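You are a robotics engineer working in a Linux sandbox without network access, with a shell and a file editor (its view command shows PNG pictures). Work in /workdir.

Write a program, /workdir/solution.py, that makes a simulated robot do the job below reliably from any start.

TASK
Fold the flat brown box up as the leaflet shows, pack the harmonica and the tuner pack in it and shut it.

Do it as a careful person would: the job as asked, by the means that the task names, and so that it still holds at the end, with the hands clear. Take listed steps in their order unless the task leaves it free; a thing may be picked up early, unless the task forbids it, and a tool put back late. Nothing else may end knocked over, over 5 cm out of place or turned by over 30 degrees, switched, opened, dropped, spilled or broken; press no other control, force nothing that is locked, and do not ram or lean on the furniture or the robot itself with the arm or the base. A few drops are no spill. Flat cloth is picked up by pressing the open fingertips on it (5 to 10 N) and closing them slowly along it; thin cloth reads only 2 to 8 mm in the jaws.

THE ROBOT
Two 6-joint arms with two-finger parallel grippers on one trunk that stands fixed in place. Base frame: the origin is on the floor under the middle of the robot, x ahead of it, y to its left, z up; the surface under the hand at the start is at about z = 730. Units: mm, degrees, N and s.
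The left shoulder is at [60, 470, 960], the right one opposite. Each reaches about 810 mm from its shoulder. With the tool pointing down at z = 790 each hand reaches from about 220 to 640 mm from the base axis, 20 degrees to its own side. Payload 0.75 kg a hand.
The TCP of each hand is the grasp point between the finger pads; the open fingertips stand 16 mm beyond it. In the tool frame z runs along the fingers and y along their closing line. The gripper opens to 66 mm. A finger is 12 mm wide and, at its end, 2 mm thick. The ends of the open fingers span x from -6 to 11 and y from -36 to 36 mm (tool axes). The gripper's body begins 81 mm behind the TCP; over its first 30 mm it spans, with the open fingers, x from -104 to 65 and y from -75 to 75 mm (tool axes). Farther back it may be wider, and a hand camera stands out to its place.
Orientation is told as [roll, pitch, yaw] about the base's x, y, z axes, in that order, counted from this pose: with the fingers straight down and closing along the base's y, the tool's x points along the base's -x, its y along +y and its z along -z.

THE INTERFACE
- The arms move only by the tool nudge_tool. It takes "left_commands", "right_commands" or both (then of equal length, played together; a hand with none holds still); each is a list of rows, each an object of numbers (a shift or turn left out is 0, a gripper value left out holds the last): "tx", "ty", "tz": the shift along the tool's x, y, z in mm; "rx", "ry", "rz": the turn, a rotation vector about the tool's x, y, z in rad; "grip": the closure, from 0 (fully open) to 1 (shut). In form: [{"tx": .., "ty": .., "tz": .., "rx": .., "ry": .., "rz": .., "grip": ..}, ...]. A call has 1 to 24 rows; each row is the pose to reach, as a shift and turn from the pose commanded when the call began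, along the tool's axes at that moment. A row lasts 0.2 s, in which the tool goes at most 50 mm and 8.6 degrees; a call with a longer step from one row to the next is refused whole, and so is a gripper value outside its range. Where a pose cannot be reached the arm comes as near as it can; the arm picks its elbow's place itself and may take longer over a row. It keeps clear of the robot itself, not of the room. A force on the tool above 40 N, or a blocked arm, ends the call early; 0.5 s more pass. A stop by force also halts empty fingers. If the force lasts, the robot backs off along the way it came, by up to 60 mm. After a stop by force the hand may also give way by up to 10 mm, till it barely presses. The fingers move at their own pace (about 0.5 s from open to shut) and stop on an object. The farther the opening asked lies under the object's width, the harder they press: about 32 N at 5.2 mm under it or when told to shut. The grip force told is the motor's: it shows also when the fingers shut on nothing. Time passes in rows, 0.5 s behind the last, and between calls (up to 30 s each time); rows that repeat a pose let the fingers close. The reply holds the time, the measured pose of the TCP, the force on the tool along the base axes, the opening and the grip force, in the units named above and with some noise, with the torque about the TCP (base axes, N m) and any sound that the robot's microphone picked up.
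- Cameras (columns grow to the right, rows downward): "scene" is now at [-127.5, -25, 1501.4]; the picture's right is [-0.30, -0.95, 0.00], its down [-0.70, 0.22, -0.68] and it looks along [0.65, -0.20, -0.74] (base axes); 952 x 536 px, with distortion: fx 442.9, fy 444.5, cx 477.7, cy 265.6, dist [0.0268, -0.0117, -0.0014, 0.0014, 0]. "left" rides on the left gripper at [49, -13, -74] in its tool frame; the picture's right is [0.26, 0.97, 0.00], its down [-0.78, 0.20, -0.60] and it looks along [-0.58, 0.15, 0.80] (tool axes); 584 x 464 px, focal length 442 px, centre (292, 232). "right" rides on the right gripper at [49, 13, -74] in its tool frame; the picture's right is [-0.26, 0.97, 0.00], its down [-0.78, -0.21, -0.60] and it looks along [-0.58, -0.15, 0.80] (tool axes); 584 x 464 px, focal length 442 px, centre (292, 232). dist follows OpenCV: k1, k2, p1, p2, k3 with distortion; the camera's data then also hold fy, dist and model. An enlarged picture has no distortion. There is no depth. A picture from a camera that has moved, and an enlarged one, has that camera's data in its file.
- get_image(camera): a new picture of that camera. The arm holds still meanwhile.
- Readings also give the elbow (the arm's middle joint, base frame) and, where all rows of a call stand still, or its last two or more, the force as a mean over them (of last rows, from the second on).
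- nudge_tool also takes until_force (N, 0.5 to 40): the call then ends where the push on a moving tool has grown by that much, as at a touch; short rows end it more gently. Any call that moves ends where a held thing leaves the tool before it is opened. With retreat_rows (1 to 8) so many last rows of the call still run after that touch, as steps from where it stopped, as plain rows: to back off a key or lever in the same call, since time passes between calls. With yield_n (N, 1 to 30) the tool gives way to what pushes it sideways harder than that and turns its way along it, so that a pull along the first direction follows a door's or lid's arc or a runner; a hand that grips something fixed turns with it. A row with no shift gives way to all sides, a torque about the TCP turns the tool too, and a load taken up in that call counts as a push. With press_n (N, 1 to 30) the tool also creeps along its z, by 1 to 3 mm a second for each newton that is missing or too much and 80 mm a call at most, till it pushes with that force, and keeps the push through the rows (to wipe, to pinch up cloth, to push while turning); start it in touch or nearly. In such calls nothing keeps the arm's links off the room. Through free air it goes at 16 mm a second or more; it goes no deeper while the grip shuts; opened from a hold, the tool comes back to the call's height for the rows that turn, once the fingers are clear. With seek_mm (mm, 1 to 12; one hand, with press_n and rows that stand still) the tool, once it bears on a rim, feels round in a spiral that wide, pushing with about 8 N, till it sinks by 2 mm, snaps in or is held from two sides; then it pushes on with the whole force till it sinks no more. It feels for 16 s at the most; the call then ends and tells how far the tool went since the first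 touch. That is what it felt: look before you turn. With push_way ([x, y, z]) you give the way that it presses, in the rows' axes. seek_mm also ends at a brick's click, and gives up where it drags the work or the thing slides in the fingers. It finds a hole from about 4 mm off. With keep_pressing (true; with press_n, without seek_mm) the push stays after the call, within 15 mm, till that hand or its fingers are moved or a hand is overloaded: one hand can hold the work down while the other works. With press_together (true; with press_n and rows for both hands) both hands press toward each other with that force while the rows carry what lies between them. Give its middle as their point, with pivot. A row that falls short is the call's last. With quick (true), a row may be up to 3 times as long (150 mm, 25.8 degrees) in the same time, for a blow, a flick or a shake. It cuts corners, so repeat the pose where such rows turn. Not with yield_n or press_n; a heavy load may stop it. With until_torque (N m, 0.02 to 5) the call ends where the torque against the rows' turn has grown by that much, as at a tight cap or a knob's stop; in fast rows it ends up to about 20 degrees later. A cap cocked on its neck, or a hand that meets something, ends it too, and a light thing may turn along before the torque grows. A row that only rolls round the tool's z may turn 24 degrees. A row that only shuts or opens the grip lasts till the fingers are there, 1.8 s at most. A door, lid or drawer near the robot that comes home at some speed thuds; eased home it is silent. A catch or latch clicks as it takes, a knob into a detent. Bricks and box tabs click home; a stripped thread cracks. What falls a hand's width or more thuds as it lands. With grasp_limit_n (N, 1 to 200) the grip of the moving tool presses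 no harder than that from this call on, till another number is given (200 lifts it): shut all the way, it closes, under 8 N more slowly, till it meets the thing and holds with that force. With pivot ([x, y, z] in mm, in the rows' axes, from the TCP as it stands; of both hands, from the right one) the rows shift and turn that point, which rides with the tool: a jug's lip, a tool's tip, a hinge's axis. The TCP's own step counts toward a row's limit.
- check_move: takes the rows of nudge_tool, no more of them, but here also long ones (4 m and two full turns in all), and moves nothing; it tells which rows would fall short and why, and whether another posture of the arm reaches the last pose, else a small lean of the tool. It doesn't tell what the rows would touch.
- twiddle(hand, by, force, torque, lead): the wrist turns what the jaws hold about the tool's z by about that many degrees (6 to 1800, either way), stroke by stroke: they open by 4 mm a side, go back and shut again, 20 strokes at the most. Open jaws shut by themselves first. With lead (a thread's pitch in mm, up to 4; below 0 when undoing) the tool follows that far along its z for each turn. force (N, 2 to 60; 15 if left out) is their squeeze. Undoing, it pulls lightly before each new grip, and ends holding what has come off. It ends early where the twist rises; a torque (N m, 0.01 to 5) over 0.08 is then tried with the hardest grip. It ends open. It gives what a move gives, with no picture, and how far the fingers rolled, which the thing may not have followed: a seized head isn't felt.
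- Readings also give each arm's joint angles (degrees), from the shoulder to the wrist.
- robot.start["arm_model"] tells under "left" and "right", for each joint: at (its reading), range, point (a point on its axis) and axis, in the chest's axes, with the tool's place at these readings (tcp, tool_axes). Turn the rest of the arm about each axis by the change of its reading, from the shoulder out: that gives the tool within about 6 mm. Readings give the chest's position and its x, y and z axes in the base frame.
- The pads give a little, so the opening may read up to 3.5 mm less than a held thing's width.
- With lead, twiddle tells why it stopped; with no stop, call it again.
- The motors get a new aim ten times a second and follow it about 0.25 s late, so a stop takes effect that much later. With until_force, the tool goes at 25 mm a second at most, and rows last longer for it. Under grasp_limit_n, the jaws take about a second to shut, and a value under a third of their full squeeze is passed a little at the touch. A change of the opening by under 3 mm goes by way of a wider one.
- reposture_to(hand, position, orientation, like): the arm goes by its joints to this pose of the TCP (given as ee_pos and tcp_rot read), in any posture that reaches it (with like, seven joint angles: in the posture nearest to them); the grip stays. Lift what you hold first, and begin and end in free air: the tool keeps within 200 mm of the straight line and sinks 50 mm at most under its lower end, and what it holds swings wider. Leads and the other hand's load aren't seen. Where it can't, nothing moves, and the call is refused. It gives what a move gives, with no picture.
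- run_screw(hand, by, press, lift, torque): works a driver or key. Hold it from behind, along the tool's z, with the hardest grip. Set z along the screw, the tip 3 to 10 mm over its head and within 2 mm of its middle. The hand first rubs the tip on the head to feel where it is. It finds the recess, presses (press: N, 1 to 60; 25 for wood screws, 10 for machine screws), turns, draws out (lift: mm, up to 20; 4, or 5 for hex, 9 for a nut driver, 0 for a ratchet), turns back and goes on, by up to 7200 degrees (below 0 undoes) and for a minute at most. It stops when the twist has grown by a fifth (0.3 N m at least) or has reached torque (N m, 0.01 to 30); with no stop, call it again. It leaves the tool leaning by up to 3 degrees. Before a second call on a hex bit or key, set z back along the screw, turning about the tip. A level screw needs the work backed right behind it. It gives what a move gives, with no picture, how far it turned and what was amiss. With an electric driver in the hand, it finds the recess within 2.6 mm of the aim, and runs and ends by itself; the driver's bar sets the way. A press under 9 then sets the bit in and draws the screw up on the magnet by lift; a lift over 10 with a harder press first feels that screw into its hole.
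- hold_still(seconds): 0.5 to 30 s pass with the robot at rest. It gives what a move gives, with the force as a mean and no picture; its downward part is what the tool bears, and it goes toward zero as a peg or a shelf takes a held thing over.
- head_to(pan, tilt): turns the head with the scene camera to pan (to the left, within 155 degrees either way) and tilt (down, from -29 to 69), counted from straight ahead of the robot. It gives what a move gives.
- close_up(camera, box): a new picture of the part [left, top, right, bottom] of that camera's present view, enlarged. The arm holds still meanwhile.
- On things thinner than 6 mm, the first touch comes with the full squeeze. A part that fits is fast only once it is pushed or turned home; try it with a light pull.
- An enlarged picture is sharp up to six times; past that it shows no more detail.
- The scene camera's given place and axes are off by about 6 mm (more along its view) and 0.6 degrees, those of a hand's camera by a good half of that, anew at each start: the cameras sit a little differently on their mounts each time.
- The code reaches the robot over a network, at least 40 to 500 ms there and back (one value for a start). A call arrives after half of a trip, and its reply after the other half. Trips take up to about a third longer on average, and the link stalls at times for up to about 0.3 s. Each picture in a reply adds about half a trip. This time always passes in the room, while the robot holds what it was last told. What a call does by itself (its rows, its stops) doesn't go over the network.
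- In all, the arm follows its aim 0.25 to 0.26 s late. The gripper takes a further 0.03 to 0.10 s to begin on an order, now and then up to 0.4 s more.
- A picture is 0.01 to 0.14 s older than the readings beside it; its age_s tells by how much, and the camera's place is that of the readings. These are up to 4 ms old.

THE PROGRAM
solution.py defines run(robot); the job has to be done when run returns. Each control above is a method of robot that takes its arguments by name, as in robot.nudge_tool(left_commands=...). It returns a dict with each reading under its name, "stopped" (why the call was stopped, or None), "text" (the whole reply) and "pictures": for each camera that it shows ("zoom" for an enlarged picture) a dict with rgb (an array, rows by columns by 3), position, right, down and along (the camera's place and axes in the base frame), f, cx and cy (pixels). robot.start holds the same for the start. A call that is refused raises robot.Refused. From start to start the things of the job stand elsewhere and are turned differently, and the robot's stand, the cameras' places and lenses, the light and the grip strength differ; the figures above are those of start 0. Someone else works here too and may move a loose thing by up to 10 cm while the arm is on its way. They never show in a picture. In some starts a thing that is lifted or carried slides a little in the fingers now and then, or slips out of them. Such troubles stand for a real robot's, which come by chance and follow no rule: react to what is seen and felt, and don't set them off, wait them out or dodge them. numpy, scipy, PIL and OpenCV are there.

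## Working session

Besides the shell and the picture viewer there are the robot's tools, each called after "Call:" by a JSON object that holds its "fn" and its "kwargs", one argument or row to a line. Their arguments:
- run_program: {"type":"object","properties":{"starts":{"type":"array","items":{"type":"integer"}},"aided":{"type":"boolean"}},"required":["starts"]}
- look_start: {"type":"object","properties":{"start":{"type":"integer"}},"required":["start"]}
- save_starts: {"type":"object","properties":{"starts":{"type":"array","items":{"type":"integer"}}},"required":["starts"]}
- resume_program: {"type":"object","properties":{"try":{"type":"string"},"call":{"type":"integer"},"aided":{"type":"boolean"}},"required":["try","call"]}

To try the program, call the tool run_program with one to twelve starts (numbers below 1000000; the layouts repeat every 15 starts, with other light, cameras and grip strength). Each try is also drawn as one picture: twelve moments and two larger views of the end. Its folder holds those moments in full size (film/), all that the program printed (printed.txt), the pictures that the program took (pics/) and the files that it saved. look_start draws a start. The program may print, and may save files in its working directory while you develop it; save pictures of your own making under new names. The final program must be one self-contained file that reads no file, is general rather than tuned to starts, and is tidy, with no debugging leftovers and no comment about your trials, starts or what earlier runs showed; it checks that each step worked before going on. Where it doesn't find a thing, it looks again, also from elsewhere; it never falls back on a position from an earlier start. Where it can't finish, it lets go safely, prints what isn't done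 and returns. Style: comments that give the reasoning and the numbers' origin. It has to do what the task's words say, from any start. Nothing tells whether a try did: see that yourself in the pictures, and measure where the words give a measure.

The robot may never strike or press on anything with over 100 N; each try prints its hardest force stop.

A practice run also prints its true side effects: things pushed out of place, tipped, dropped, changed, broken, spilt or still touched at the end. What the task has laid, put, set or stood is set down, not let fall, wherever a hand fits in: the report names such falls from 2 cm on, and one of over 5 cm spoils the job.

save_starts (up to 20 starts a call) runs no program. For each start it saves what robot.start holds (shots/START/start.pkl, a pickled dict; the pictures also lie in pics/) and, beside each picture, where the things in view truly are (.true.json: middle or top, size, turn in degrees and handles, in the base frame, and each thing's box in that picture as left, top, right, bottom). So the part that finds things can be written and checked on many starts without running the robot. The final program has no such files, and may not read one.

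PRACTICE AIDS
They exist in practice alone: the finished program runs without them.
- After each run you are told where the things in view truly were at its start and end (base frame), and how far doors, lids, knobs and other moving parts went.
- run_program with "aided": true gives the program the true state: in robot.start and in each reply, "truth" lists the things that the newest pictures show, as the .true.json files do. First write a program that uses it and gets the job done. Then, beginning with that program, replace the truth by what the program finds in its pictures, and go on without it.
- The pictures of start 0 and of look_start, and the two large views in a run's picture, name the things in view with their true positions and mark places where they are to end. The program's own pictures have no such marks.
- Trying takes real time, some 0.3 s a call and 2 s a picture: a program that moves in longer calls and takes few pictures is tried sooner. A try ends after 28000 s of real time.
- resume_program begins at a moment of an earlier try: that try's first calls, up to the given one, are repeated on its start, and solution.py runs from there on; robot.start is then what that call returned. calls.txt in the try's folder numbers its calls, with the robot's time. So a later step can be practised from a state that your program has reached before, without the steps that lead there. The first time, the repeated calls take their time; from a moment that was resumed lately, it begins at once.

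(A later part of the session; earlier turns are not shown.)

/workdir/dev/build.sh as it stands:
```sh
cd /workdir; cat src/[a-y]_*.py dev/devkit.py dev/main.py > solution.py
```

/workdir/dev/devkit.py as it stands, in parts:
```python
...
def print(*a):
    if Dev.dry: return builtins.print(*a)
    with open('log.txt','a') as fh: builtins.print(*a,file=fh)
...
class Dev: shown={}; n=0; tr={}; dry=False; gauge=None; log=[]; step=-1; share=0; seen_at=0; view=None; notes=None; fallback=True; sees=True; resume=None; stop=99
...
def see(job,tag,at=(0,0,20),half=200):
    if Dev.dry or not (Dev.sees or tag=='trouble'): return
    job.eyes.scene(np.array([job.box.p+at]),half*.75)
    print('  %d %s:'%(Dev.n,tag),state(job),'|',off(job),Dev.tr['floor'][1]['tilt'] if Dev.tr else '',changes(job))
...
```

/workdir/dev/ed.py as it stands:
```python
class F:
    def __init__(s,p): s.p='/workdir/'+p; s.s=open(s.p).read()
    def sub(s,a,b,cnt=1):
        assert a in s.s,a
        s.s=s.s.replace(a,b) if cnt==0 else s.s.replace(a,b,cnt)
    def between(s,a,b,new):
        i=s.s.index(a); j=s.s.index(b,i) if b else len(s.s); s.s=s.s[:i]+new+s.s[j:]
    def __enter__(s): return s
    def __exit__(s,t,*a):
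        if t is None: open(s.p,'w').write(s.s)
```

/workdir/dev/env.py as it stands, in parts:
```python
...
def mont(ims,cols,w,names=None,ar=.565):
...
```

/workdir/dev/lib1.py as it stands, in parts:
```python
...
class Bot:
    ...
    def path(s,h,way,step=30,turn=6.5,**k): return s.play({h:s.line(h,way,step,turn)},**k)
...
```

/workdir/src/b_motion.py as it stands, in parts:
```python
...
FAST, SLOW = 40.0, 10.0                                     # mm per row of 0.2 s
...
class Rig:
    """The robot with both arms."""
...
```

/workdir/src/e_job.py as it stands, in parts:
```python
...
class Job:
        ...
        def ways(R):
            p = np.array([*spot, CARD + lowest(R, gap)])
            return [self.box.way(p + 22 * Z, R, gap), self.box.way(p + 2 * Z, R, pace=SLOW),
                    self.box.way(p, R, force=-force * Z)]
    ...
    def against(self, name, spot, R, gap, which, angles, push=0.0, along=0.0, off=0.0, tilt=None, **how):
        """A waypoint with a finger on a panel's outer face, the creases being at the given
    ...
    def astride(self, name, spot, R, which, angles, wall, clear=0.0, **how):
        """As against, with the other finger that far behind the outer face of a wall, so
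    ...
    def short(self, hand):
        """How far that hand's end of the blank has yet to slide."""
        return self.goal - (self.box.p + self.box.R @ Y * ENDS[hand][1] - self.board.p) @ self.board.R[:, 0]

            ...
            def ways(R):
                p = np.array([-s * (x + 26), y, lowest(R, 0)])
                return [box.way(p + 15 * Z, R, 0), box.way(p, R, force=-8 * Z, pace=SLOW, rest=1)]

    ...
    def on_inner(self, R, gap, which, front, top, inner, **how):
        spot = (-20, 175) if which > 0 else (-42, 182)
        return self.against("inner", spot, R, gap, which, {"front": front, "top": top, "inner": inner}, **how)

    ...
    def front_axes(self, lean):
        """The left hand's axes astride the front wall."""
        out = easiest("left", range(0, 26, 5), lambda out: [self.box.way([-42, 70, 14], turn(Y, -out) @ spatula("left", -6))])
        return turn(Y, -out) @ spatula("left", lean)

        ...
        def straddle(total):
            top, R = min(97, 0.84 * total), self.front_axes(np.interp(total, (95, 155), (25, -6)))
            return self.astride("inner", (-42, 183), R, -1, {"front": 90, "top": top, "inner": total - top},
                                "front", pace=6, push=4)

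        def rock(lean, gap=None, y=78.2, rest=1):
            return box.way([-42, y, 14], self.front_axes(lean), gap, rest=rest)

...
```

```bash
cd /workdir; for s in 16 17 18; do echo "#### $s"; grep -v skim runs/044_start$s/log.txt | cut -c1-230; done
```

```text
#### 16
== 0 find the blank: call 2 t 1
blank 0.54
agreed 1.00
calibrated: gauge [ 2.  -1.8  0.2] heights [1.1 1.9] board (np.float64(0.1), np.float64(-0.0))
== 1 slide it to the board's edge: call 20 t 26
goal -55
 22 look 0.70 moved [-0.2  0. ] err [-0.2  0.  -0. ]  |  
short [-1.8 -2.1]
== 2 start a side's crease: call 39 t 44
 46 look 0.62 moved [2.9 3. ] err [ 1.1 -0.6  0. ] side+=12 | side+ 13 
== 3 fold the far side up: call 46 t 59
 53 look 0.48 moved [-1.   0.8] err [ 0.1  0.3 -0.1] side+=-3 | fear+ -12, side+ 86, bear+ -12 | WRONG fear+ -5/-12 side+ -3/86
== 4 fold the near side up: call 53 t 81
 59 look 0.84 moved [ 5.6 -1.2] err [ 0.6 -0.2 -0.2] side-=85 | fear- -11, side- 86, bear- -11 
== 5 fold the near front ear in: call 59 t 100
 66 look 0.81 moved [0.2 0.1] err [-0.2 -0.1 -0.1] fear-=87 | fear- 86 
== 6 fold the far front ear in: call 66 t 114
 73 look 0.82 moved [-0.1  0.1] err [-0.3 -0.  -0.1] fear+=86 | fear+ 86 
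== 7 raise the front wall: call 73 t 128
 80 look 0.84 moved [ 2.5 -8.9] err [ 0.6 -0.1 -0.1] front=10 | side- 84, front 8, top 4, inner 4 
 84 look 0.87 moved [0.4 0.1] err [-0.1  0.   0. ] front=43 | front 44, top 10, inner 1 
== 8 roll the front wall over and lock it: call 84 t 150
   # 90 heard: click, click
 92 look 0.67 moved [1.  0.7] err [-0.1 -0.3 -0. ]  | fear- 90, side- 89, front 90, top 80, inner 99, fear+ 90, side+ 89 
== 9 fold the far back ear in: call 92 t 173
 103 look 0.72 moved [0.3 0.2] err [ 0.3 -0.1  0. ] bear+=87 | side+ 91, bear+ 88 
== 10 fold the near back ear in: call 103 t 193
 111 look 0.80 moved [1.3 1.3] err [ 0.6  0.  -0.1] bear-=87 | side- 91, top 82, bear- 87 
== 11 raise the back wall: call 111 t 208
 118 look 0.60 moved [1.7 4.7] err [ 0.7 -0.3 -0.1] back=0 |  
 124 look 0.60 moved [-0.1  0.1] err [ 0.6 -0.2 -0.1] back=0 |  
FAILED
 128 look 0.66 moved [-0.  0.] err [ 0.6 -0.2 -0.1] back=0 |  
FAILED
 136 look 0.59 moved [1.3 4.1] err [ 0.2 -0.1 -0.1] back=5 | lid 4 
 142 look 0.59 moved [0.1 0.1] err [ 0.4  0.  -0.3] back=34 | back 35 
== 12 bend the far wing: call 142 t 279
 147 look 0.57 moved [-0.  -0.3] err [ 0.3  0.7 -0.3] back=32 wing+=59 |  
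== 13 bend the near wing: call 147 t 291
 152 look 0.66 moved [ 0.  -0.3] err [ 0.4  0.4 -0.2] back=36 wing-=57 |  
== 14 bend the flap: call 152 t 304
 157 look 0.67 moved [ 0.1 -0.9] err [ 0.5 -0.5 -0.2] back=31 flap=51 | back 31, flap 50 
== 15 fold the far wing in: call 157 t 315
 164 look 0.65 moved [-0.1 -0. ] err [ 0.3 -0.5 -0.2] back=0 wing+=95 | back 2, wing+ 97 
== 16 fold the near wing in: call 164 t 332
 171 look 0.60 moved [0.6 0.3] err [ 0.9 -0.2 -0.2] back=2 wing-=119 | wing- 92 | WRONG wing- 119/92
== 17 pack the harmonica: call 171 t 347
 174 item harmonica scene err [-1.2 -2.9 -0.1] res [0.6 0.6 0.8] in box [ 75.4 280.3  10. ] -136.0 0 
 177 item harmonica left err [ 1.  -0.3 -1.8] res [1.3 1.4 1.4] in box [ 75.4 280.3  10. ] -136.0 0 
 184 look 0.77 moved [0.  0.1] err [-0.  -0.1 -0. ] back=2 |  
 185 item harmonica scene err [ 0.8  0.1 -0.3] res [0.2 0.2 0.3] in box [37.1  0.  13. ] 92.0 0 
== 18 pack the tuner pack: call 185 t 378
 187 item tuner pack scene err [ 1.2  0.3 -0.8] res [0.3 0.4 0.5] in box [ -20.4 -486.5   11. ] 5.0 0 
 190 item tuner pack right err None res [2.1 2.1 2.1] in box [ -20.4 -486.5   11. ] 5.0 0 
 196 look 0.76 moved [-0.2 -0. ] err [ 0.7 -0.1 -0.1] back=2 |  
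 197 item tuner pack scene err [ 2.7 -0.3 -0.1] res [0.2 0.4 0.5] in box [-23.9  -4.2  14. ] 91.0 0 
== 19 shut the lid: call 197 t 400
 206 look 0.62 moved [0.2 0.4] err [ 0.9  0.3 -0.6] lid=61 flap=49 | bear- 90, back 90, lid 60, bear+ 90 | WRONG bear- 82/90
STOP 211 stopped in row 4 (left hand): the force on the tool passed its limit at 46 N (the readings are from after the stop); the commanded pose is now the mea
Trouble: stopped in row 4 (left hand): the force on the tool passed its limit at 46 N (the readings are from after the stop); the commanded pose is now the measured one
  212 trouble: L[1 66 93] e[0 0 0] F[0 -1 0] g0 R[10 -64 53] e[0 0 0] F[-1 -2 2] g59 | [-5.1  2.3  0.7] 0 top 95, inner 85, back 86, lid 78, flap 90
 215 look 0.71 moved [0.3 3.8] err [ 0.   0.3 -0.1] back=86 lid=79 |  | WRONG flap 49/90
FAILED
 221 look 0.81 moved [1.  2.2] err [ 0.  -0.4 -0.2] lid=77 flap=82 | flap 92 | WRONG flap 82/92
STOP 225 stopped in row 7 (right hand): the force on the tool passed its limit at 46 N (the readings are from after the stop); the commanded pose is now the me
Trouble: stopped in row 7 (right hand): the force on the tool passed its limit at 46 N (the readings are from after the stop); the commanded pose is now the measured one
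  226 trouble: L[-7 68 92] e[0 0 0] F[3 -2 0] g0 R[3 -61 53] e[0 0 0] F[0 -1 1] g64 | [-3.   0.6 -0.3] 0 flap 90
 229 look 0.82 moved [0.3 1.4] err [-0.   0.3 -0.1] back=86 lid=79 |  
FAILED
 235 look 0.80 moved [0.6 5.4] err [ 0.4 -0.3  0.1] lid=79 flap=80 |  | WRONG flap 80/90
 243 look 0.80 moved [ 2.9 -1.5] err [0.4 0.2 0.1] back=88 lid=91 | lid 95, flap 85 | WRONG lid 91/95
The box is folded, packed and shut.
#### 17
== 0 find the blank: call 2 t 1
blank 0.34
agreed 0.92
calibrated: gauge [-8.9 -0.9  0.9] heights [-0.1  2.3] board (np.float64(-0.1), np.float64(0.0))
== 1 slide it to the board's edge: call 20 t 30
goal 35
 22 look 0.75 moved [0.2 0.1] err [0.2 0.1 0. ]  |  
short [6.1 8.2]
 41 look 0.37 moved [0.  0.1] err [ 0.   0.6 -0.1]  |  
short [4.1 4. ]
 56 look 0.35 moved [-0.1  0. ] err [-0.3  1.2 -0. ]  |  
short [4.4 4. ]
FAILED
FAILED
goal 35
 72 look 0.34 moved [0.  0.1] err [-0.2  1.2 -0. ]  |  
short [4.3 4. ]
 84 look 0.35 moved [0.1 0. ] err [-0.3  1.2 -0. ]  |  
short [4.2 4.1]
 97 look 0.34 moved [0. 0.] err [-0.3  1.2 -0.1]  |  
short [4.2 4.2]
FAILED
FAILED
goal 35
 112 look 0.34 moved [0.  0.1] err [-0.2  1.2 -0.1]  |  
short [4.3 4. ]
 122 look 0.34 moved [0.1 0. ] err [-0.3  1.2 -0.1]  |  
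short [4.2 4.1]
 135 look 0.35 moved [0. 0.] err [-0.3  1.2 -0.1]  |  
short [4.1 4.2]
FAILED
FAILED
goal 35
 150 look 0.34 moved [0.  0.1] err [-0.1  1.3 -0.1]  |  
short [4.1 4. ]
 161 look 0.34 moved [0.1 0. ] err [-0.1  1.3 -0. ]  |  
short [3.9 4. ]
== 2 start a side's crease: call 171 t 184
 178 look 0.64 moved [-0.8  4.1] err [0.  1.3 0.1] side-=10 | side- 12 
== 3 fold the near side up: call 178 t 200
 185 look 0.74 moved [1.7 0.7] err [-0.3  1.  -0. ] side-=86 | fear- -13, bear- -13, side- 87 
== 4 fold the far side up: call 185 t 224
 191 look 0.79 moved [-4.5  2.4] err [ 0.1  1.1 -0.1] side+=83 | bear+ -7, fear+ -7, side+ 84 
== 5 fold the far front ear in: call 191 t 244
 198 look 0.80 moved [0.  0.2] err [ 0.1  1.3 -0. ] fear+=88 | fear+ 88 
== 6 fold the near front ear in: call 198 t 259
 205 look 0.75 moved [0.3 0.1] err [ 0.3  1.4 -0.1] fear-=88 | fear- 88 
== 7 raise the front wall: call 205 t 274
 212 look 0.79 moved [-0.8 -4.2] err [-0.2  1.2 -0.1] front=11 | front 10, top 5, inner 4, side- 82 
 216 look 0.82 moved [0. 0.] err [-0.2  1.2 -0.1] front=43 | front 45, top 9, inner 1 
== 8 roll the front wall over and lock it: call 216 t 298
STOP 219 stopped in row 10 (left hand): the held thing left the tool; the commanded pose is now the measured one
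 229 look 0.74 moved [ 3.3 10.5] err [-0.4  0.9  0.1]  | front 52, top 33, inner 72, side- 87 | WRONG top 14/33 inner 0/72
FAILED
 232 look 0.73 moved [0.2 2.1] err [-0.3  0.9  0.1]  |  | WRONG top 55/33
FAILED
STOP 236 stopped in row 2 (left hand): the force on the tool passed its limit at 43 N (the readings are from after the stop); the commanded pose is now the mea
Trouble: stopped in row 2 (left hand): the force on the tool passed its limit at 43 N (the readings are from after the stop); the commanded pose is now the measured one
  237 trouble: L[-46 61 68] e[0 0 0] F[0 0 3] g58 R[38 -8 6] e[-3 7 -1] F[-2 -4 7] g0 | [-0.3  0.9 -0.2] 0 front 60, fear- 107, top 43, inner 76, fear+ 112, side+ 90, side- 90
 240 look 0.72 moved [ 0.1 -4.2] err [-0.  1. -0.]  | front 41, fear- 88, top 33, inner 72, fear+ 85, side+ 85, side- 87 
FAILED
STOP 244 stopped in row 3 (left hand): the force on the tool passed its limit at 47 N (the readings are from after the stop); the commanded pose is now the mea
Trouble: stopped in row 3 (left hand): the force on the tool passed its limit at 47 N (the readings are from after the stop); the commanded pose is now the measured one
  245 trouble: L[-43 61 66] e[0 0 0] F[-1 2 7] g60 R[35 -3 6] e[-6 11 -1] F[-2 -2 5] g0 | [-0.   1.  -0.1] 0 front 46, fear- 109, top 43, inner 80, fear+ 109, side+ 89
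 248 look 0.72 moved [0.1 0. ] err [0.1 1.  0. ]  | front 41, fear- 88, top 33, inner 72, fear+ 86, side+ 85 | WRONG top 43/33 inner 61/72
FAILED
STOP 252 stopped in row 3 (left hand): the force on the tool passed its limit at 43 N (the readings are from after the stop); the commanded pose is now the mea
Trouble: stopped in row 3 (left hand): the force on the tool passed its limit at 43 N (the readings are from after the stop); the commanded pose is now the measured one
  253 trouble: L[-43 60 66] e[0 0 0] F[-1 2 7] g55 R[30 5 6] e[-11 19 -1] F[2 1 0] g0 | [-0.9  1.  -0.1] 0 front 49, fear- 121, top 40, inner 83, fear+ 121, side+ 90, side- 90
 256 look 0.70 moved [0.2 0.9] err [-0.6  1.1  0. ]  | front 41, fear- 88, top 33, inner 72, fear+ 87, side+ 85, side- 87 
FAILED
Not done: roll the front wall over and lock it; fold the far back ear in; fold the near back ear in; raise the back wall; bend the far wing; bend the near wing; bend the flap; fold the far wing in; fold the near wing in; pack the 
#### 18
== 0 find the blank: call 2 t 1
blank 0.60
agreed 0.97
calibrated: gauge [-1.8 -4.6 -0.7] heights [1.4 2.7] board (np.float64(0.3), np.float64(-0.0))
== 1 slide it to the board's edge: call 20 t 26
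goal -35
 22 look 0.70 moved [-0.1 -0.1] err [-0.1 -0.1 -0. ]  |  
short [-1.4 -1.2]
== 2 start a side's crease: call 35 t 41
 42 look 0.61 moved [2.3 2.3] err [-0.  -0.4 -0.1] side+=13 | side+ 13 
== 3 fold the far side up: call 42 t 56
 49 look 0.53 moved [-0.7  0.6] err [0.3 0.2 0.1] side+=-1 | fear+ -6, side+ 84, bear+ -6 | WRONG side+ -1/84
== 4 fold the near side up: call 49 t 78
 55 look 0.84 moved [ 7.8 -1.5] err [-0.1  0.2 -0. ] side-=85 | fear- -10, side- 86, bear- -10 
== 5 fold the near front ear in: call 55 t 98
 62 look 0.81 moved [0.2 0.1] err [0.1 0.3 0. ] fear-=88 | fear- 88 
== 6 fold the far front ear in: call 62 t 111
 69 look 0.85 moved [-0.1  0.2] err [ 0.  -0.5 -0. ] fear+=87 | fear+ 87 
== 7 raise the front wall: call 69 t 126
 76 look 0.85 moved [ 2.7 -2.2] err [0.5 0.1 0. ] front=12 | side- 83, front 10, top 6, inner 5 
 80 look 0.87 moved [-0.1 -0. ] err [0.5 0.1 0. ] front=43 | front 45, top 9, inner 1 
== 8 roll the front wall over and lock it: call 80 t 148
 92 look 0.79 moved [ 0.1 -0.3] err [ 0.6 -0.2 -0. ]  | side- 86, front 52, top 34, inner 72 | WRONG top 13/34 inner 0/72
FAILED
 95 look 0.92 moved [0.3 1.7] err [ 0.1 -0.1  0.1]  |  | WRONG top 52/34 inner 53/72
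FAILED
STOP 99 stopped in row 7 (left hand): the force on the tool passed its limit at 40 N (the readings are from after the stop); the commanded pose is now the mea
Trouble: stopped in row 7 (left hand): the force on the tool passed its limit at 40 N (the readings are from after the stop); the commanded pose is now the measured one
  100 trouble: L[-40 49 65] e[0 0 0] F[1 -3 5] g51 R[39 -16  6] e[-1 -1 0] F[-3 -2 7] g0 | [ 0.1 -0.1 -0.1] 0 fear- 101, side- 91, front 66, top 42, inner 78, fear+ 102, side+ 92
 103 look 0.91 moved [0.1 2. ] err [ 0.4 -0.  -0. ]  | fear- 86, side- 86, front 51, top 34, inner 72, fear+ 86, side+ 85 | WRONG top 52/34 inner 54/72
FAILED
STOP 107 stopped in row 7 (left hand): the force on the tool passed its limit at 40 N (the readings are from after the stop); the commanded pose is now the mea
Trouble: stopped in row 7 (left hand): the force on the tool passed its limit at 40 N (the readings are from after the stop); the commanded pose is now the measured one
  108 trouble: L[-41 50 64] e[0 0 0] F[2 -1 6] g49 R[39 -11  7] e[-1 4 0] F[-4 -3 5] g0 | [ 0.4 -0.  -0.1] 0 fear- 102, side- 91, front 65, top 41, inner 79, fear+ 106, side+ 91
 111 look 0.93 moved [0. 2.] err [0.2 0.  0. ]  | fear- 86, side- 86, front 51, top 34, inner 72, fear+ 86, side+ 85 | WRONG top 52/34 inner 54/72
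FAILED
STOP 115 stopped in row 7 (left hand): the force on the tool passed its limit at 41 N (the readings are from after the stop); the commanded pose is now the mea
Trouble: stopped in row 7 (left hand): the force on the tool passed its limit at 41 N (the readings are from after the stop); the commanded pose is now the measured one
  116 trouble: L[-38 49 66] e[0 0 0] F[1 0 7] g54 R[34 -2 6] e[-5 13 0] F[-2 -3 6] g0 | [0.2 0.  0.1] 0 fear- 99, side- 91, front 64, top 41, inner 79, fear+ 104, side+ 91
 119 look 0.92 moved [0.1 1.5] err [0.1 0.1 0.1]  | fear- 86, side- 86, front 50, top 34, inner 72, fear+ 86, side+ 85 | WRONG top 53/34 inner 53/72
FAILED
Not done: roll the front wall over and lock it; fold the far back ear in; fold the near back ear in; raise the back wall; bend the far wing; bend the near wing; bend the flap; fold the far wing in; fold the near wing in; pack the 
```

```bash
cd /workdir; for s in 19 20 21; do echo "#### $s"; grep -v skim runs/044_start$s/log.txt | cut -c1-200; done
```

```text
#### 19
== 0 find the blank: call 2 t 1
blank 0.52
agreed 1.00
calibrated: gauge [ 4.3 -8.3 -1. ] heights [2.3 2.2] board (np.float64(0.1), np.float64(-0.0))
== 1 slide it to the board's edge: call 20 t 26
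goal -35
 22 look 0.63 moved [0.  0.1] err [0.  0.1 0. ]  |  
short [-2.8 -1.4]
== 2 start a side's crease: call 38 t 42
 45 look 0.60 moved [ 4.  -3.2] err [ 0.5  0.9 -0. ] side+=12 | side+ 12 
== 3 fold the far side up: call 45 t 58
 52 look 0.44 moved [-1.   0.5] err [0.5 0.4 0. ] side+=0 | bear+ -8, fear+ -8, side+ 85 | WRONG side+ 0/85
== 4 fold the near side up: call 52 t 79
 58 look 0.83 moved [ 3.9 -0.3] err [0.4 1.  0.1] side-=85 | bear- -12, side- 86, fear- -12 
== 5 fold the near front ear in: call 58 t 98
 65 look 0.80 moved [0.2 0. ] err [ 0.6  1.  -0. ] fear-=87 | fear- 86 
== 6 fold the far front ear in: call 65 t 112
 72 look 0.82 moved [-0.   0.1] err [ 0.6  0.1 -0.1] fear+=87 | fear+ 87 
== 7 raise the front wall: call 72 t 127
 79 look 0.82 moved [ 1.3 -5.4] err [0.7 0.6 0. ] front=11 | side- 84, front 9, top 4, inner 4 
 83 look 0.85 moved [0.1 0.1] err [ 0.8  0.7 -0. ] front=43 | front 44, top 10, inner 1 
== 8 roll the front wall over and lock it: call 83 t 149
   # 88 heard: click, click
 90 look 0.65 moved [0.3 0.3] err [ 0.2  1.  -0. ]  | side- 89, fear- 90, front 90, top 79, inner 100, fear+ 90, side+ 89 
== 9 fold the far back ear in: call 90 t 167
 101 look 0.72 moved [-0.1  0.2] err [1.1 0.2 0.1] bear+=86 | bear+ 87, side+ 91 
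== 10 fold the near back ear in: call 101 t 187
 109 look 0.78 moved [1.  1.5] err [ 1.1  0.7 -0.2] bear-=86 | bear- 87, side- 91 
== 11 raise the back wall: call 109 t 202
 116 look 0.76 moved [0.3 4. ] err [ 0.8  0.7 -0.1] back=4 | lid 4 
 122 look 0.54 moved [ 0.3 -0.6] err [ 0.1  1.  -0.1] back=34 | back 36 
== 12 bend the far wing: call 122 t 231
 127 look 0.54 moved [ 0.2 -0.3] err [ 0.3  0.8 -0.1] back=32 wing+=61 |  
== 13 bend the near wing: call 127 t 243
 132 look 0.62 moved [ 0.1 -0.3] err [ 0.4  0.5 -0.1] back=36 wing-=58 |  
== 14 bend the flap: call 132 t 256
 137 look 0.73 moved [-0.1 -0.7] err [0.3 0.8 0. ] back=32 flap=51 | back 31, flap 50 
== 15 fold the far wing in: call 137 t 268
 144 look 0.72 moved [-0.2 -0. ] err [ 0.1  0.8 -0.1] back=1 wing+=95 | wing+ 97 
== 16 fold the near wing in: call 144 t 285
 151 look 0.66 moved [0.8 0.1] err [1.  0.9 0. ] back=2 wing-=119 | wing- 94, back 2 | WRONG wing- 119/94
== 17 pack the harmonica: call 151 t 300
 154 item harmonica scene err [ 5.5 -0.7  0.9] res [0.3 0.4 0.6] in box [-41.4 298.4  10. ] 129.0 0 
 157 item harmonica left err None res [1.8 1.8 1.8] in box [-41.4 298.4  10. ] 129.0 0 
 163 look 0.82 moved [-0.   0.1] err [ 1.   1.1 -0. ] back=2 |  
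 164 item harmonica scene err [0.6 0.4 0. ] res [0.2 0.2 0.3] in box [32.1 -0.  13. ] 93.0 0 
== 18 pack the tuner pack: call 164 t 326
 166 item tuner pack scene err [-6.2  2.5 -0.2] res [0.4 0.5 0.7] in box [ -54.8 -390.6   11. ] 82.0 0 
 169 item tuner pack right err None res [3.4 3.5 3.6] in box [ -54.8 -390.6   11. ] 82.0 0 
 175 look 0.82 moved [0.1 0. ] err [0.1 1.1 0. ] back=2 |  
 176 item tuner pack scene err [2.1 1.6 0.2] res [0.2 0.3 0.6] in box [-24.2  -5.4  14. ] 92.0 0 
== 19 shut the lid: call 176 t 347
STOP 180 stopped in row 10 (right hand): the force on the tool passed its limit at 40 N (the readings are from after the stop); the commanded pose is now the m
Trouble: stopped in row 10 (right hand): the force on the tool passed its limit at 40 N (the readings are from after the stop); the commanded pose is now the measured one
  181 trouble: L[-10 85 20] e[0 -2 -1] F[0 0 0] g0 R[-11 -267  28] e[0 0 0] F[1 1 1] g66 | [0.1 2.1 0.3] 0 
 184 look 0.84 moved [-0. -0.] err [0.7 0.8 0.1] back=2 lid=3 |  
FAILED
STOP 188 stopped in row 9 (right hand): the force on the tool passed its limit at 40 N (the readings are from after the stop); the commanded pose is now the me
Trouble: stopped in row 9 (right hand): the force on the tool passed its limit at 40 N (the readings are from after the stop); the commanded pose is now the measured one
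  189 trouble: L[-9 87 21] e[1 0 0] F[1 0 0] g0 R[-13 -276  28] e[0 0 0] F[0 1 0] g66 | [0.7 0.8 0.1] 0 
 192 look 0.84 moved [-0.  -0.1] err [0.7 0.8 0.1] back=2 lid=3 |  
FAILED
 201 look 0.73 moved [ 0.1 -1.4] err [ 0.8 -0.6  0.4] lid=63 flap=48 | bear- 90, lid 64, back 90, bear+ 90 
 209 look 0.79 moved [0.  0.6] err [0.8 1.  0.1] back=88 lid=91 | lid 95, back 88, flap 85 | WRONG bear- 82/90 lid 91/95 bear+ 82/90
The box is folded, packed and shut.
#### 20
== 0 find the blank: call 2 t 1
blank 0.47
agreed 0.94
calibrated: gauge [-1.8 -1.9  0.2] heights [1.  0.2] board (np.float64(0.4), np.float64(0.0))
== 1 slide it to the board's edge: call 20 t 32
goal 35
 22 look 0.81 moved [ 0.1 -0.1] err [ 0.1 -0.1 -0. ]  |  
short [-0.8  6.9]
== 2 start a side's crease: call 44 t 58
 51 look 0.43 moved [4.6 5. ] err [ 5.   0.1 -0.9] side-=0 | side- 12 | WRONG side- 0/12
   POSE FROM TRUTH
== 3 fold the near side up: call 51 t 75
 58 look 0.47 moved [1.9 1.1] err [-0.1  0.1  0. ] side-=0 | fear- -30, side- 91, bear- -30 | WRONG fear- -11/-30 side- 0/91 bear- -11/-30
== 4 fold the far side up: call 58 t 100
 64 look 0.88 moved [-1.8  1.3] err [ 0.  -0.6  0.1] side+=85 | fear+ -10, side+ 86, bear+ -10 
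== 5 fold the far front ear in: call 64 t 120
 71 look 0.91 moved [0.4 0.2] err [-0.6 -0.4  0.1] fear+=87 | fear+ 88 
== 6 fold the near front ear in: call 71 t 135
 78 look 0.86 moved [0.4 0. ] err [-0.3 -0.4  0.1] fear-=88 | fear- 88, side- 88 
== 7 raise the front wall: call 78 t 152
 85 look 0.83 moved [ 1.2 -4.9] err [ 0.2 -0.3  0.1] front=12 | front 10, top 5, inner 4, side- 84 
 89 look 0.83 moved [0.2 0.1] err [ 0.4 -1.1  0.2] front=43 | front 45, top 11, inner 1 
== 8 roll the front wall over and lock it: call 89 t 178
   # 94 heard: click, click
 96 look 0.78 moved [0.4 1.1] err [-0.3 -0.   0. ]  | front 90, top 80, inner 99, fear+ 90, side+ 89, side- 90 
== 9 fold the far back ear in: call 96 t 199
 107 look 0.82 moved [-0.4  0.1] err [ 0.3 -0.9  0.2] bear+=88 | top 84, inner 97, side+ 91, bear+ 89 
== 10 fold the near back ear in: call 107 t 222
 115 look 0.74 moved [1.8 1.9] err [-0.1 -0.9  0.3] bear-=90 | bear- 89 
== 11 raise the back wall: call 115 t 238
 122 look 0.63 moved [0.2 3.3] err [-0.1 -0.6  0. ] back=5 | lid 3 
 128 look 0.61 moved [ 0.2 -0.4] err [ 0.1  0.1 -0.3] back=35 | back 35 
== 12 bend the far wing: call 128 t 271
 133 look 0.56 moved [-0.1 -0.8] err [ 0.1  0.3 -0.1] back=34 wing+=63 |  
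== 13 bend the near wing: call 133 t 284
 138 look 0.63 moved [-0.1 -0.6] err [ 0.  -0.3 -0.1] back=36 wing-=58 |  
== 14 bend the flap: call 138 t 298
 143 look 0.71 moved [-0.1 -0.6] err [-0.  -0.9 -0.1] back=32 flap=52 | flap 51, back 31 
== 15 fold the far wing in: call 143 t 312
 150 look 0.71 moved [-0.1 -0. ] err [-0.2  0.1  0.1] back=1 wing+=98 | wing+ 99 
== 16 fold the near wing in: call 150 t 331
 157 look 0.64 moved [0.8 0.2] err [-0.4 -0.7  0. ] back=2 wing-=115 | back 2, wing- 95 | WRONG wing- 115/95
== 17 pack the harmonica: call 157 t 348
 160 item harmonica scene err [-2.  -1.9  0.7] res [0.2 0.3 0.5] in box [-107.4  284.3   10. ] 76.0 0 
 163 item harmonica left err None res [2.5 2.7 2.7] in box [-107.4  284.3   10. ] 76.0 0 
 169 look 0.78 moved [-0.  -0.1] err [-0.5  0.2  0.2] back=2 |  
 170 item harmonica scene err [ 0.4 -0.8 -0. ] res [0.1 0.2 0.2] in box [33.5  4.2 13. ] 91.0 0 
== 18 pack the tuner pack: call 170 t 377
 172 item tuner pack scene err [ 1.6  0.9 -0.5] res [0.5 0.6 0.8] in box [ -32.7 -452.8   11. ] 94.0 0 
 176 item tuner pack right err [ 1.   2.  -0.3] res [0.5 0.6 0.7] in box [ -32.7 -452.8   11. ] 94.0 0 
 183 look 0.78 moved [0.4 0.1] err [-0.1  0.4 -0.1] back=2 |  
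 184 item tuner pack scene err [ 1.5 -0.4  0.1] res [0.3 0.5 0.7] in box [-23.   -1.1  14. ] -89.0 0 
== 19 shut the lid: call 184 t 409
 193 look 0.67 moved [ 0.6 -0.1] err [-0.4  0.3 -0.5] lid=68 flap=50 | lid 66, back 90 
STOP 197 stopped in row 7 (right hand): the force on the tool passed its limit at 40 N (the readings are from after the stop); the commanded pose is now the me
Trouble: stopped in row 7 (right hand): the force on the tool passed its limit at 40 N (the readings are from after the stop); the commanded pose is now the measured one
  198 trouble: L[-5 75 86] e[0 0 0] F[5 -1 -1] g0 R[6 -61 54] e[0 0 0] F[0 -2 1] g60 | [-1.4  0.3 -0.2] 0 top 95, inner 84, lid 77, flap 65, back 87
 201 look 0.68 moved [ 0.  -0.3] err [ 0.2 -0.  -0.2] back=50 lid=45 | lid 44, flap 52, back 50 
FAILED
 207 look 0.64 moved [ 1.4 -1. ] err [-0.4  1.  -0.4] lid=69 flap=52 | lid 68, back 90 
STOP 211 stopped in row 7 (right hand): the force on the tool passed its limit at 44 N (the readings are from after the stop); the commanded pose is now the me
Trouble: stopped in row 7 (right hand): the force on the tool passed its limit at 44 N (the readings are from after the stop); the commanded pose is now the measured one
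  212 trouble: L[-6 72 89] e[0 0 0] F[3 -2 -1] g0 R[6 -62 54] e[0 0 0] F[0 -1 1] g62 | [-1.4  0.  -0. ] 0 lid 79, flap 55, back 86
 215 look 0.70 moved [ 0.  -0.3] err [ 0.1  0.4 -0.1] back=51 lid=46 | lid 46, flap 52, back 51 
FAILED
 221 look 0.66 moved [0.8 0. ] err [-0.2  0.5 -0.1] lid=68 flap=53 | lid 66, back 90 | WRONG bear- 80/90
 229 look 0.63 moved [ 0.9 -0.7] err [-0.2 -0.2  0.1] back=88 lid=93 | lid 95, flap 85, back 88 | WRONG bear+ 80/90
The box is folded, packed and shut.
#### 21
== 0 find the blank: call 2 t 1
blank 0.38
agreed 0.97
calibrated: gauge [-6.3  1.3  0.2] heights [1.2 1.7] board (np.float64(0.2), np.float64(-0.0))
== 1 slide it to the board's edge: call 20 t 32
goal -45
 22 look 0.77 moved [-0.4  0. ] err [-0.4  0.   0. ]  |  
short [2.5 0.8]
== 2 start a side's crease: call 39 t 54
 46 look 0.64 moved [1.4 1.3] err [ 0.7 -0.8  0.1] side+=11 | side+ 11 
== 3 fold the far side up: call 46 t 72
 53 look 0.59 moved [-0.9  0.7] err [ 0.8 -0.1 -0.1] side+=89 | fear+ -23, side+ 90, bear+ -26 | WRONG bear+ -11/-26
== 4 fold the near side up: call 53 t 95
 59 look 0.85 moved [ 7.6 -1.9] err [ 0.3 -0.5 -0.1] side-=84 | fear- -9, side- 85, bear- -9 
== 5 fold the near front ear in: call 59 t 116
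 66 look 0.86 moved [ 0.3 -0.1] err [ 0.5 -0.6 -0.1] fear-=88 | fear- 88 
== 6 fold the far front ear in: call 66 t 131
 73 look 0.86 moved [-0.3  0.2] err [ 0.2 -0.4 -0.1] fear+=88 | fear+ 89 
== 7 raise the front wall: call 73 t 147
 80 look 0.84 moved [ 3.5 -4.1] err [ 0.3 -0.8 -0.1] front=11 | inner 4, top 5, front 10, side- 83 
 84 look 0.87 moved [0.4 0.1] err [ 0.7 -0.7 -0. ] front=44 | inner 1, top 11, front 45 
== 8 roll the front wall over and lock it: call 84 t 172
   # 88 heard: click, click
 91 look 0.67 moved [0.5 0.4] err [ 0.3 -0.3  0. ]  | inner 99, top 80, front 90, side- 90 
== 9 fold the far back ear in: call 91 t 193
 102 look 0.79 moved [-0.4  0.7] err [ 0.9 -0.5 -0.2] bear+=88 | bear+ 88 
== 10 fold the near back ear in: call 102 t 216
 110 look 0.85 moved [1.2 2.2] err [ 0.3 -0.4 -0.1] bear-=87 | bear- 89 
== 11 raise the back wall: call 110 t 233
 117 look 0.79 moved [2.6 4.7] err [ 0.7 -0.6 -0.1] back=4 | lid 4 
 123 look 0.72 moved [-0.3  0.3] err [ 0.5 -0.4 -0.4] back=34 | back 35 
== 12 bend the far wing: call 123 t 266
 128 look 0.73 moved [-0.2 -0.4] err [ 0.3 -0.8 -0.4] back=34 wing+=59 |  
== 13 bend the near wing: call 128 t 279
 133 look 0.75 moved [-0.3  0.2] err [ 0.9 -0.6 -0.4] back=36 wing-=58 |  
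== 14 bend the flap: call 133 t 293
 138 look 0.75 moved [-0.4 -0.4] err [ 0.6 -1.  -0.3] back=32 flap=51 | back 32, flap 50 
== 15 fold the far wing in: call 138 t 306
 145 look 0.76 moved [-0.3  0. ] err [ 1.3 -1.  -0.3] back=0 wing+=96 | back 2, wing+ 98 
== 16 fold the near wing in: call 145 t 325
 152 look 0.70 moved [0.5 0.6] err [ 0.8 -0.4 -0.3] back=2 wing-=119 | wing- 93 | WRONG wing- 119/93
== 17 pack the harmonica: call 152 t 341
 155 item harmonica scene err [-0.1 -2.   0.5] res [0.5 0.5 0.5] in box [ 25.1 277.   10. ] -125.0 0 
 158 item harmonica left err [ 119.4 -358.    52.2] res [1.3 3.6 3.8] in box [ 25.1 277.   10. ] -125.0 0 
 166 look 0.82 moved [-0.1  0.1] err [ 0.8 -0.3 -0.1] back=2 |  
 167 item harmonica scene err [ 1.5 -0.8 -0.4] res [0.1 0.1 0.3] in box [33.2 -0.3 13. ] 91.0 0 
== 18 pack the tuner pack: call 167 t 380
 169 item tuner pack scene err [ 1.  -0.  -0.1] res [0.5 0.6 0.7] in box [ -10.2 -407.6   11. ] -154.0 0 
 172 item tuner pack right err [ 4.5 -1.  -0.1] res [1.5 1.5 1.5] in box [ -10.2 -407.6   11. ] -154.0 0 
 178 look 0.81 moved [0. 0.] err [ 0.8 -0.3 -0.1] back=2 |  
 179 item tuner pack scene err [ 2.9 -1.4  0.1] res [0.2 0.4 0.6] in box [-23.9  -6.4  14. ] -89.0 0 
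== 19 shut the lid: call 179 t 403
 188 look 0.81 moved [0.4 0.8] err [ 1.2 -0.4 -0.5] lid=61 flap=50 | lid 61, back 90 
 196 look 0.79 moved [ 0.  -0.3] err [ 1.2 -0.7 -0.1] back=88 lid=92 | lid 95, back 88, flap 85 | WRONG lid 92/95
The box is folded, packed and shut.
```

```bash
cd /workdir; cat > dev/main.py <<'E'
Dev.sees=False; Dev.resume=('044_start18',8); Dev.stop=9
_move=Rig.move
def move(self,settle=False,carrying=False,**ways):
    if list(ways)==['left'] and hasattr(ways['left'][-1],'angles') and len(ways['left'])>3:
        for w in ways['left']:
            _move(self,left=[w]); Dev.sees=True; Dev.shown={}; see(Dev.job,str({short(k):round(v) for k,v in w.angles.items()}),(-20,80,50),90); Dev.sees=False
    else: _move(self,settle,carrying,**ways)
Rig.move=move
_res=resumed
def resumed(job): Dev.job=job; return _res(job)
Job.achieve=lambda s,a,c:(a(),c())[1]
E
sh dev/build.sh
```

```text
(no output)
```

Call:
{"fn": "resume_program", "kwargs": {
  "try": "044_start18",
  "call": 80,
  "aided": true
}}

```text
start 18: the program ran to its end; ended at 196 s after 40 calls; force stops 0; side effects: none; picture: runs/045_start18/film.png
truly, at the start (base frame, mm): flat brown box middle [456.0, 15.0, 739.0], turned -179.0 degrees; harmonica middle [407.0, 301.0, 748.0], turned 162.0 degrees; flat brown box inside top [456.0, 13.0, 741.0], turned -179.0 degrees; tuner pack middle [517.0, -376.0, 749.0], turned -168.0 degrees; flat brown box right front ear middle [342.0, 121.0, 739.0], turned to -0.0 degrees (shut 90.0, open 0.0); flat brown box right lid wing middle [356.0, -201.0, 739.0], turned to 0.0 degrees (shut 90.0, open 0.0); flat brown box lid middle [459.0, -197.0, 739.0], turned to 0.0 degrees (shut 90.0, open 0.0); flat brown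 box right side middle [343.0, 13.0, 739.0], turned to -0.0 degrees (shut 90.0, open 0.0); flat brown box right back ear middle [345.0, -94.0, 739.0], turned to 0.0 degrees (shut 90.0, open 0.0); flat brown box front wall middle [455.0, 123.0, 739.0], turned to -0.0 degrees (shut 90.0, open 0.0); flat brown box wall top middle [454.0, 153.0, 739.0], turned to -0.0 degrees (shut 90.0, open 0.0); flat brown box inner wall middle [454.0, 182.0, 739.0], turned to -0.0 degrees (shut 90.0, open 0.0); flat brown box lid flap middle [460.0, -295.0, 739.0], turned to 0.0 degrees (shut 90.0, open 0.0); flat brown box back wall middle [458.0, -94.0, 739.0], turned to -0.0 degrees (shut 90.0, open 0.0); black work board middle [457.0, -63.0, 734.0], turned -89.0 degrees; flat brown box left lid wing middle [561.0, -199.0, 739.0], turned to 0.0 degrees (shut 90.0, open 0.0)
truly, at the end (base frame, mm): flat brown box middle [439.0, 26.0, 739.0], turned 176.0 degrees; harmonica middle [407.0, 301.0, 748.0], turned 162.0 degrees; flat brown box inside top [439.0, 24.0, 741.0], turned 176.0 degrees; tuner pack middle [517.0, -376.0, 749.0], turned -168.0 degrees; flat brown box left side middle [528.0, 19.0, 766.0], turned to 84.6 degrees (shut 90.0, open 0.0); black work board middle [457.0, -63.0, 734.0], turned -89.0 degrees; flat brown box inner wall middle [446.0, 116.0, 798.0], turned to 72.5 degrees (shut 90.0, open 0.0); flat brown box right front ear middle [387.0, 109.0, 768.0], turned to 87.5 degrees (shut 90.0, open 0.0); flat brown box back wall middle [431.0, -82.0, 739.0], turned to -0.0 degrees (shut 90.0, open 0.0); flat brown box wall top middle [448.0, 140.0, 785.0], turned to 33.3 degrees (shut 90.0, open 0.0); flat brown box left back ear middle [523.0, -88.0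, 766.0], turned to -6.0 degrees (shut 90.0, open 0.0); flat brown box front wall middle [447.0, 123.0, 760.0], turned to 51.9 degrees (shut 90.0, open 0.0); flat brown box left front ear middle [505.0, 101.0, 769.0], turned to 86.8 degrees (shut 90.0, open 0.0); flat brown box right side middle [351.0, 32.0, 766.0], turned to 85.9 degrees (shut 90.0, open 0.0); flat brown box right back ear middle [338.0, -74.0, 766.0], turned to -10.1 degrees (shut 90.0, open 0.0); flat brown box lid middle [423.0, -185.0, 739.0], turned to 0.0 degrees (shut 90.0, open 0.0)
truly, parts that move: flat brown box right front ear turns from 90 (shut) to 0 (open) degrees: -0 at the start, -24.6 to 163.1 on the way, 87.5 at the end; flat brown box right lid wing turns from 90 (shut) to 0 (open) degrees: 0 at the start, 0 to 0.1 on the way, 0.1 at the end; flat brown box lid turns from 90 (shut) to 0 (open) degrees: 0 at the start, -0.3 to 0.1 on the way, 0 at the end; flat brown box right side turns from 90 (shut) to 0 (open) degrees: -0 at the start, -0 to 145.1 on the way, 85.9 at the end; flat brown box right back ear turns from 90 (shut) to 0 (open) degrees: 0 at the start, -24.5 to 0.1 on the way, -10.1 at the end; flat brown box front wall turns from 90 (shut) to 0 (open) degrees: -0 at the start, -0 to 91.5 on the way, 51.9 at the end; flat brown box wall top turns from 90 (shut) to 0 (open) degrees: -0 at the start, -0 to 59.9 on the way, 33.3 at the end; flat brown box inner wall turns from 90 (shut) to 0 (open) degrees: -0 at the start, -0.1 to 119.9 on the way, 72.5 at the end
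```

```bash
cd /workdir; sed -e 's/R\[.*| \[[^]]*\]//' runs/045_start18/log.txt | cut -c1-220; python3 - <<'E'
import glob,os
exec(open('/workdir/dev/env.py').read())
fs=sorted(glob.glob('/workdir/runs/045_start18/pics/*.png'),key=lambda f:int(os.path.basename(f).split('_')[0]))
print([os.path.basename(f) for f in fs])
mont([np.array(Image.open(f).convert('RGB')) for f in fs[-11:-2]],3,480,list(range(9)),.75)
E
```

```text
== 8 roll the front wall over and lock it: call 82 t 150
  85 {'front': 45, 'top': 10, 'inner': 2}: L[-41 177 63] e[1 -4 3] F[0 0 -3] g58  0 fear- 87, side- 82, bear- -10, front 48, top 9, fear+ 87, side+ 84, bear+ -6
  87 {'front': 60, 'top': 10, 'inner': 2}: L[-42 154 81] e[0 -3 3] F[0 0 -4] g58  0 fear- 87, side- 82, bear- -10, front 62, top 9, fear+ 87, side+ 84, bear+ -6
  89 {'front': 75, 'top': 10, 'inner': 2}: L[-43 126 88] e[-1 -2 1] F[-3 3 0] g58  0 fear- 87, side- 82, bear- -10, front 75, top 11, inner 3, fear+ 87, side+ 84, bear+ -6
  91 {'front': 89, 'top': 10, 'inner': 2}: L[-43 101 89] e[-1 -2 -1] F[-3 4 1] g58  0 fear- 89, side- 82, bear- -10, front 89, top 12, inner 3, fear+ 89, side+ 84, bear+ -6
  93 {'front': 90, 'top': 24, 'inner': 6}: L[-42 87 84] e[0 0 -1] F[-4 4 2] g58  0 fear- 93, side- 82, bear- -10, front 91, top 20, inner 9, fear+ 93, side+ 84, bear+ -6
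  95 {'front': 90, 'top': 36, 'inner': 9}: L[-42 77 78] e[0 1 0] F[-2 4 4] g58  0 fear- 100, side- 82, bear- -10, front 92, top 28, inner 13, fear+ 102, side+ 84, bear+ -6
  97 {'front': 90, 'top': 48, 'inner': 12}: L[-43 68 68] e[-1 0 0] F[-2 4 3] g58  0 fear- 100, side- 82, bear- -10, front 92, top 44, inner 13, fear+ 102, side+ 84, bear+ -6
  99 {'front': 90, 'top': 60, 'inner': 15}: L[-42 63 58] e[0 0 0] F[-5 4 5] g58  0 fear- 100, side- 82, bear- -10, front 92, top 55, inner 18, fear+ 102, side+ 83, bear+ -6
  101 {'front': 90, 'top': 76, 'inner': 14}: L[-42 58 45] e[0 0 -1] F[-3 4 5] g55  0 fear- 99, side- 84, bear- -10, front 91, top 57, inner 34, fear+ 98, side+ 84, bear+ -6
  103 {'front': 90, 'top': 88, 'inner': 17}: L[-42 60 36] e[0 1 -1] F[-4 2 4] g52  0 fear- 96, side- 85, bear- -10, front 91, top 51, inner 59, fear+ 96, side+ 84, bear+ -6
  105 {'front': 90, 'top': 97, 'inner': 23}: L[-41 62 27] e[1 1 -3] F[-4 1 3] g47  0 fear- 89, side- 85, bear- -10, front 87, top 55, inner 74, fear+ 89, side+ 85, bear+ -6
  107 {'front': 90, 'top': 97, 'inner': 36}: L[-40 67 22] e[2 4 -3] F[-2 1 3] g40  0 fear- 89, side- 86, bear- -10, front 88, top 53, inner 89, fear+ 89, side+ 86, bear+ -6
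  109 {'front': 90, 'top': 97, 'inner': 49}: L[-39 69 19] e[3 2 -1] F[-4 2 2] g36  0 fear- 89, side- 86, bear- -10, front 88, top 52, inner 97, fear+ 89, side+ 86, bear+ -6
STOP 110 stopped in row 1 (left hand): the held thing left the tool; the commanded pose is now the measured one
  111 {'front': 90, 'top': 97, 'inner': 61}: L[-39 71 17] e[3 0 0] F[3 -5 0] g29  0 fear- 90, side- 87, bear- -10, front 89, top 53, inner 104, fear+ 90, side+ 87, bear+ -6
 120 look 0.75 moved [4.3 9.6] err [ 0.6 -0.8  0. ]  | fear- 88, front 52, top 33, inner 72, fear+ 87, side+ 85 | WRONG top 13/33 inner 0/72
Not done: roll the front wall over and lock it.
['101_zoom.png', '103_scene.png', '106_zoom.png', '108_zoom.png', '110_zoom.png', '112_zoom.png', '114_zoom.png', '117_zoom.png', '119_zoom.png', '121_zoom.png', '123_zoom.png', '125_zoom.png', '127_zoom.png', '130_zoom.png', '132_zoom.png', '134_zoom.png', '145_zoom.png']
```

View /workdir/pics/m.png

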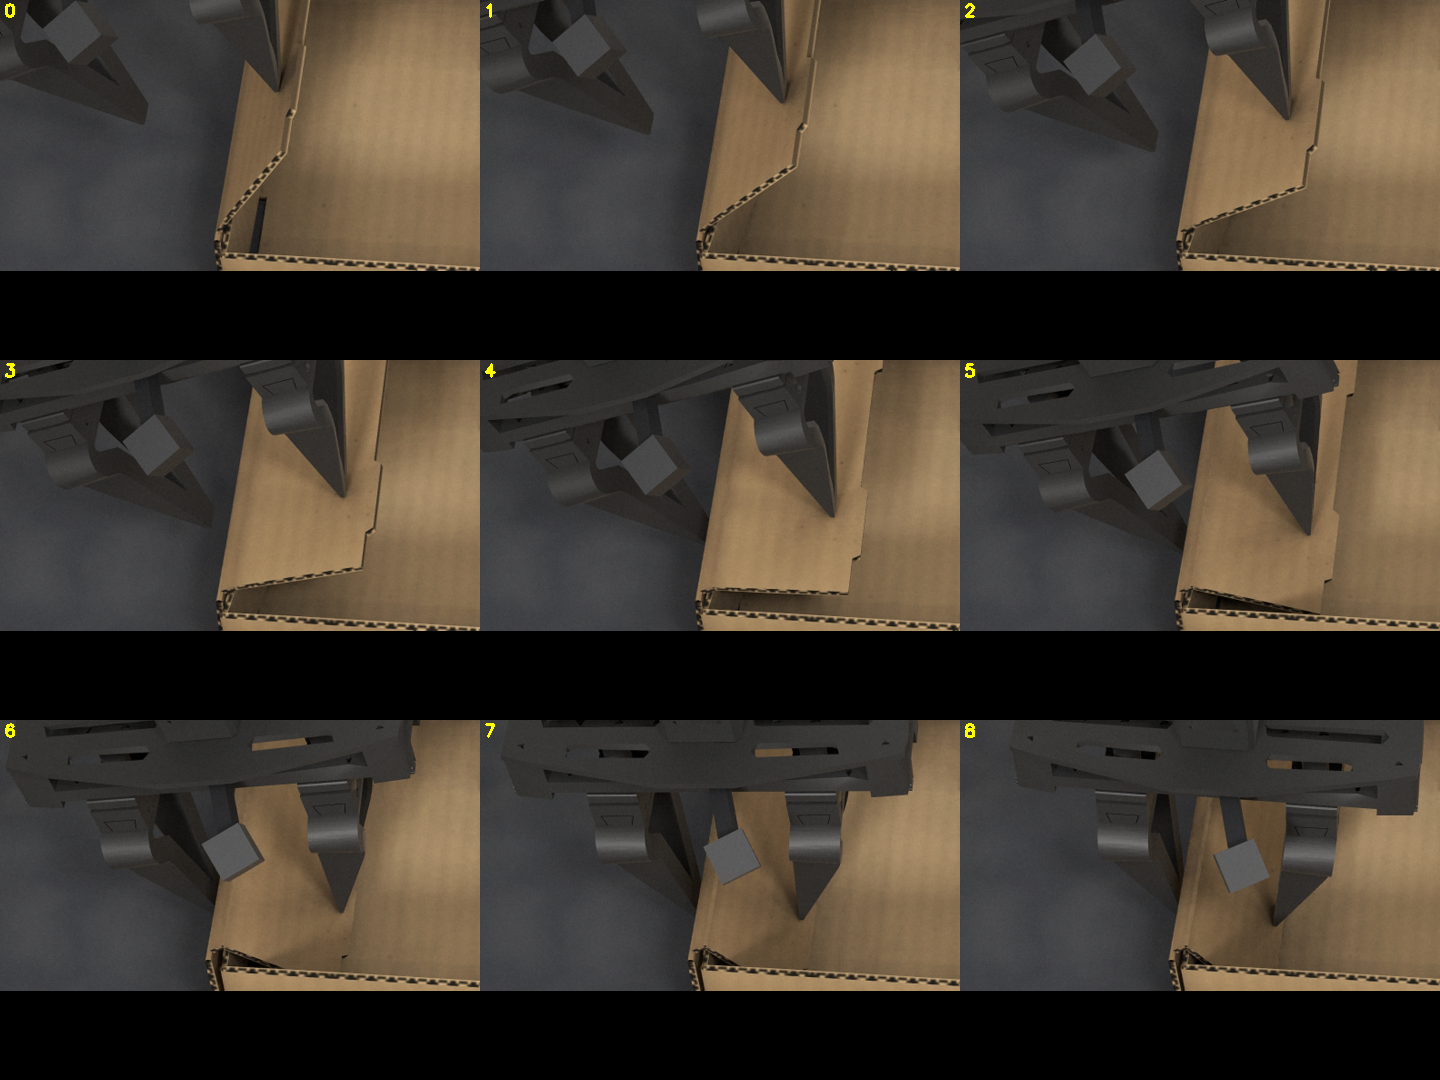

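```bash
cd /workdir; python3 - <<'E'
exec(open('/workdir/dev/ed.py').read())
with F('src/e_job.py') as f:
    f.between('        def straddle(total):','        def rock(','''        def straddle(total, y, push):
            top, R = min(97, 0.84 * total), self.front_axes(np.interp(total, (75, 150), (25, -6)))
            return self.astride("inner", (-42, y), R, -1, {"front": 90, "top": top, "inner": total - top},
                                "front", pace=6, push=push, along=np.interp(total, (80, 105), (0, -5)))

''')
    f.between('                      + [self.on_inner(R, 58, -1, 90, 0.8 * a','        self.rig.move(left=[rock(-6, 0, 72)','''                      + [self.on_inner(R, 58, -1, 90, 0.8 * a, 0.2 * a, y, push=push, pace=SLOW)
                         for a, y, push in ((30, 177, 4), (45, 169, 4.5), (60, 162, 6), (75, 157, 8))])
        self.rig.sounds = ""
        self.rig.move(left=[straddle(*row) for row in ((90, 156, 11), (105, 158, 11), (120, 163, 9), (133, 170, 7),
                                                       (146, 177, 5), (158, 183, 4))])
''')
    f.between('    def on_inner(','    def hold_middle','''    def on_inner(self, R, gap, which, front, top, inner, y=182, **how):
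        spot = (-20, 175) if which > 0 else (-42, y)
        return self.against("inner", spot, R, gap, which, {"front": front, "top": top, "inner": inner}, **how)

''')
E
sh dev/build.sh
```

```text
(no output)
```

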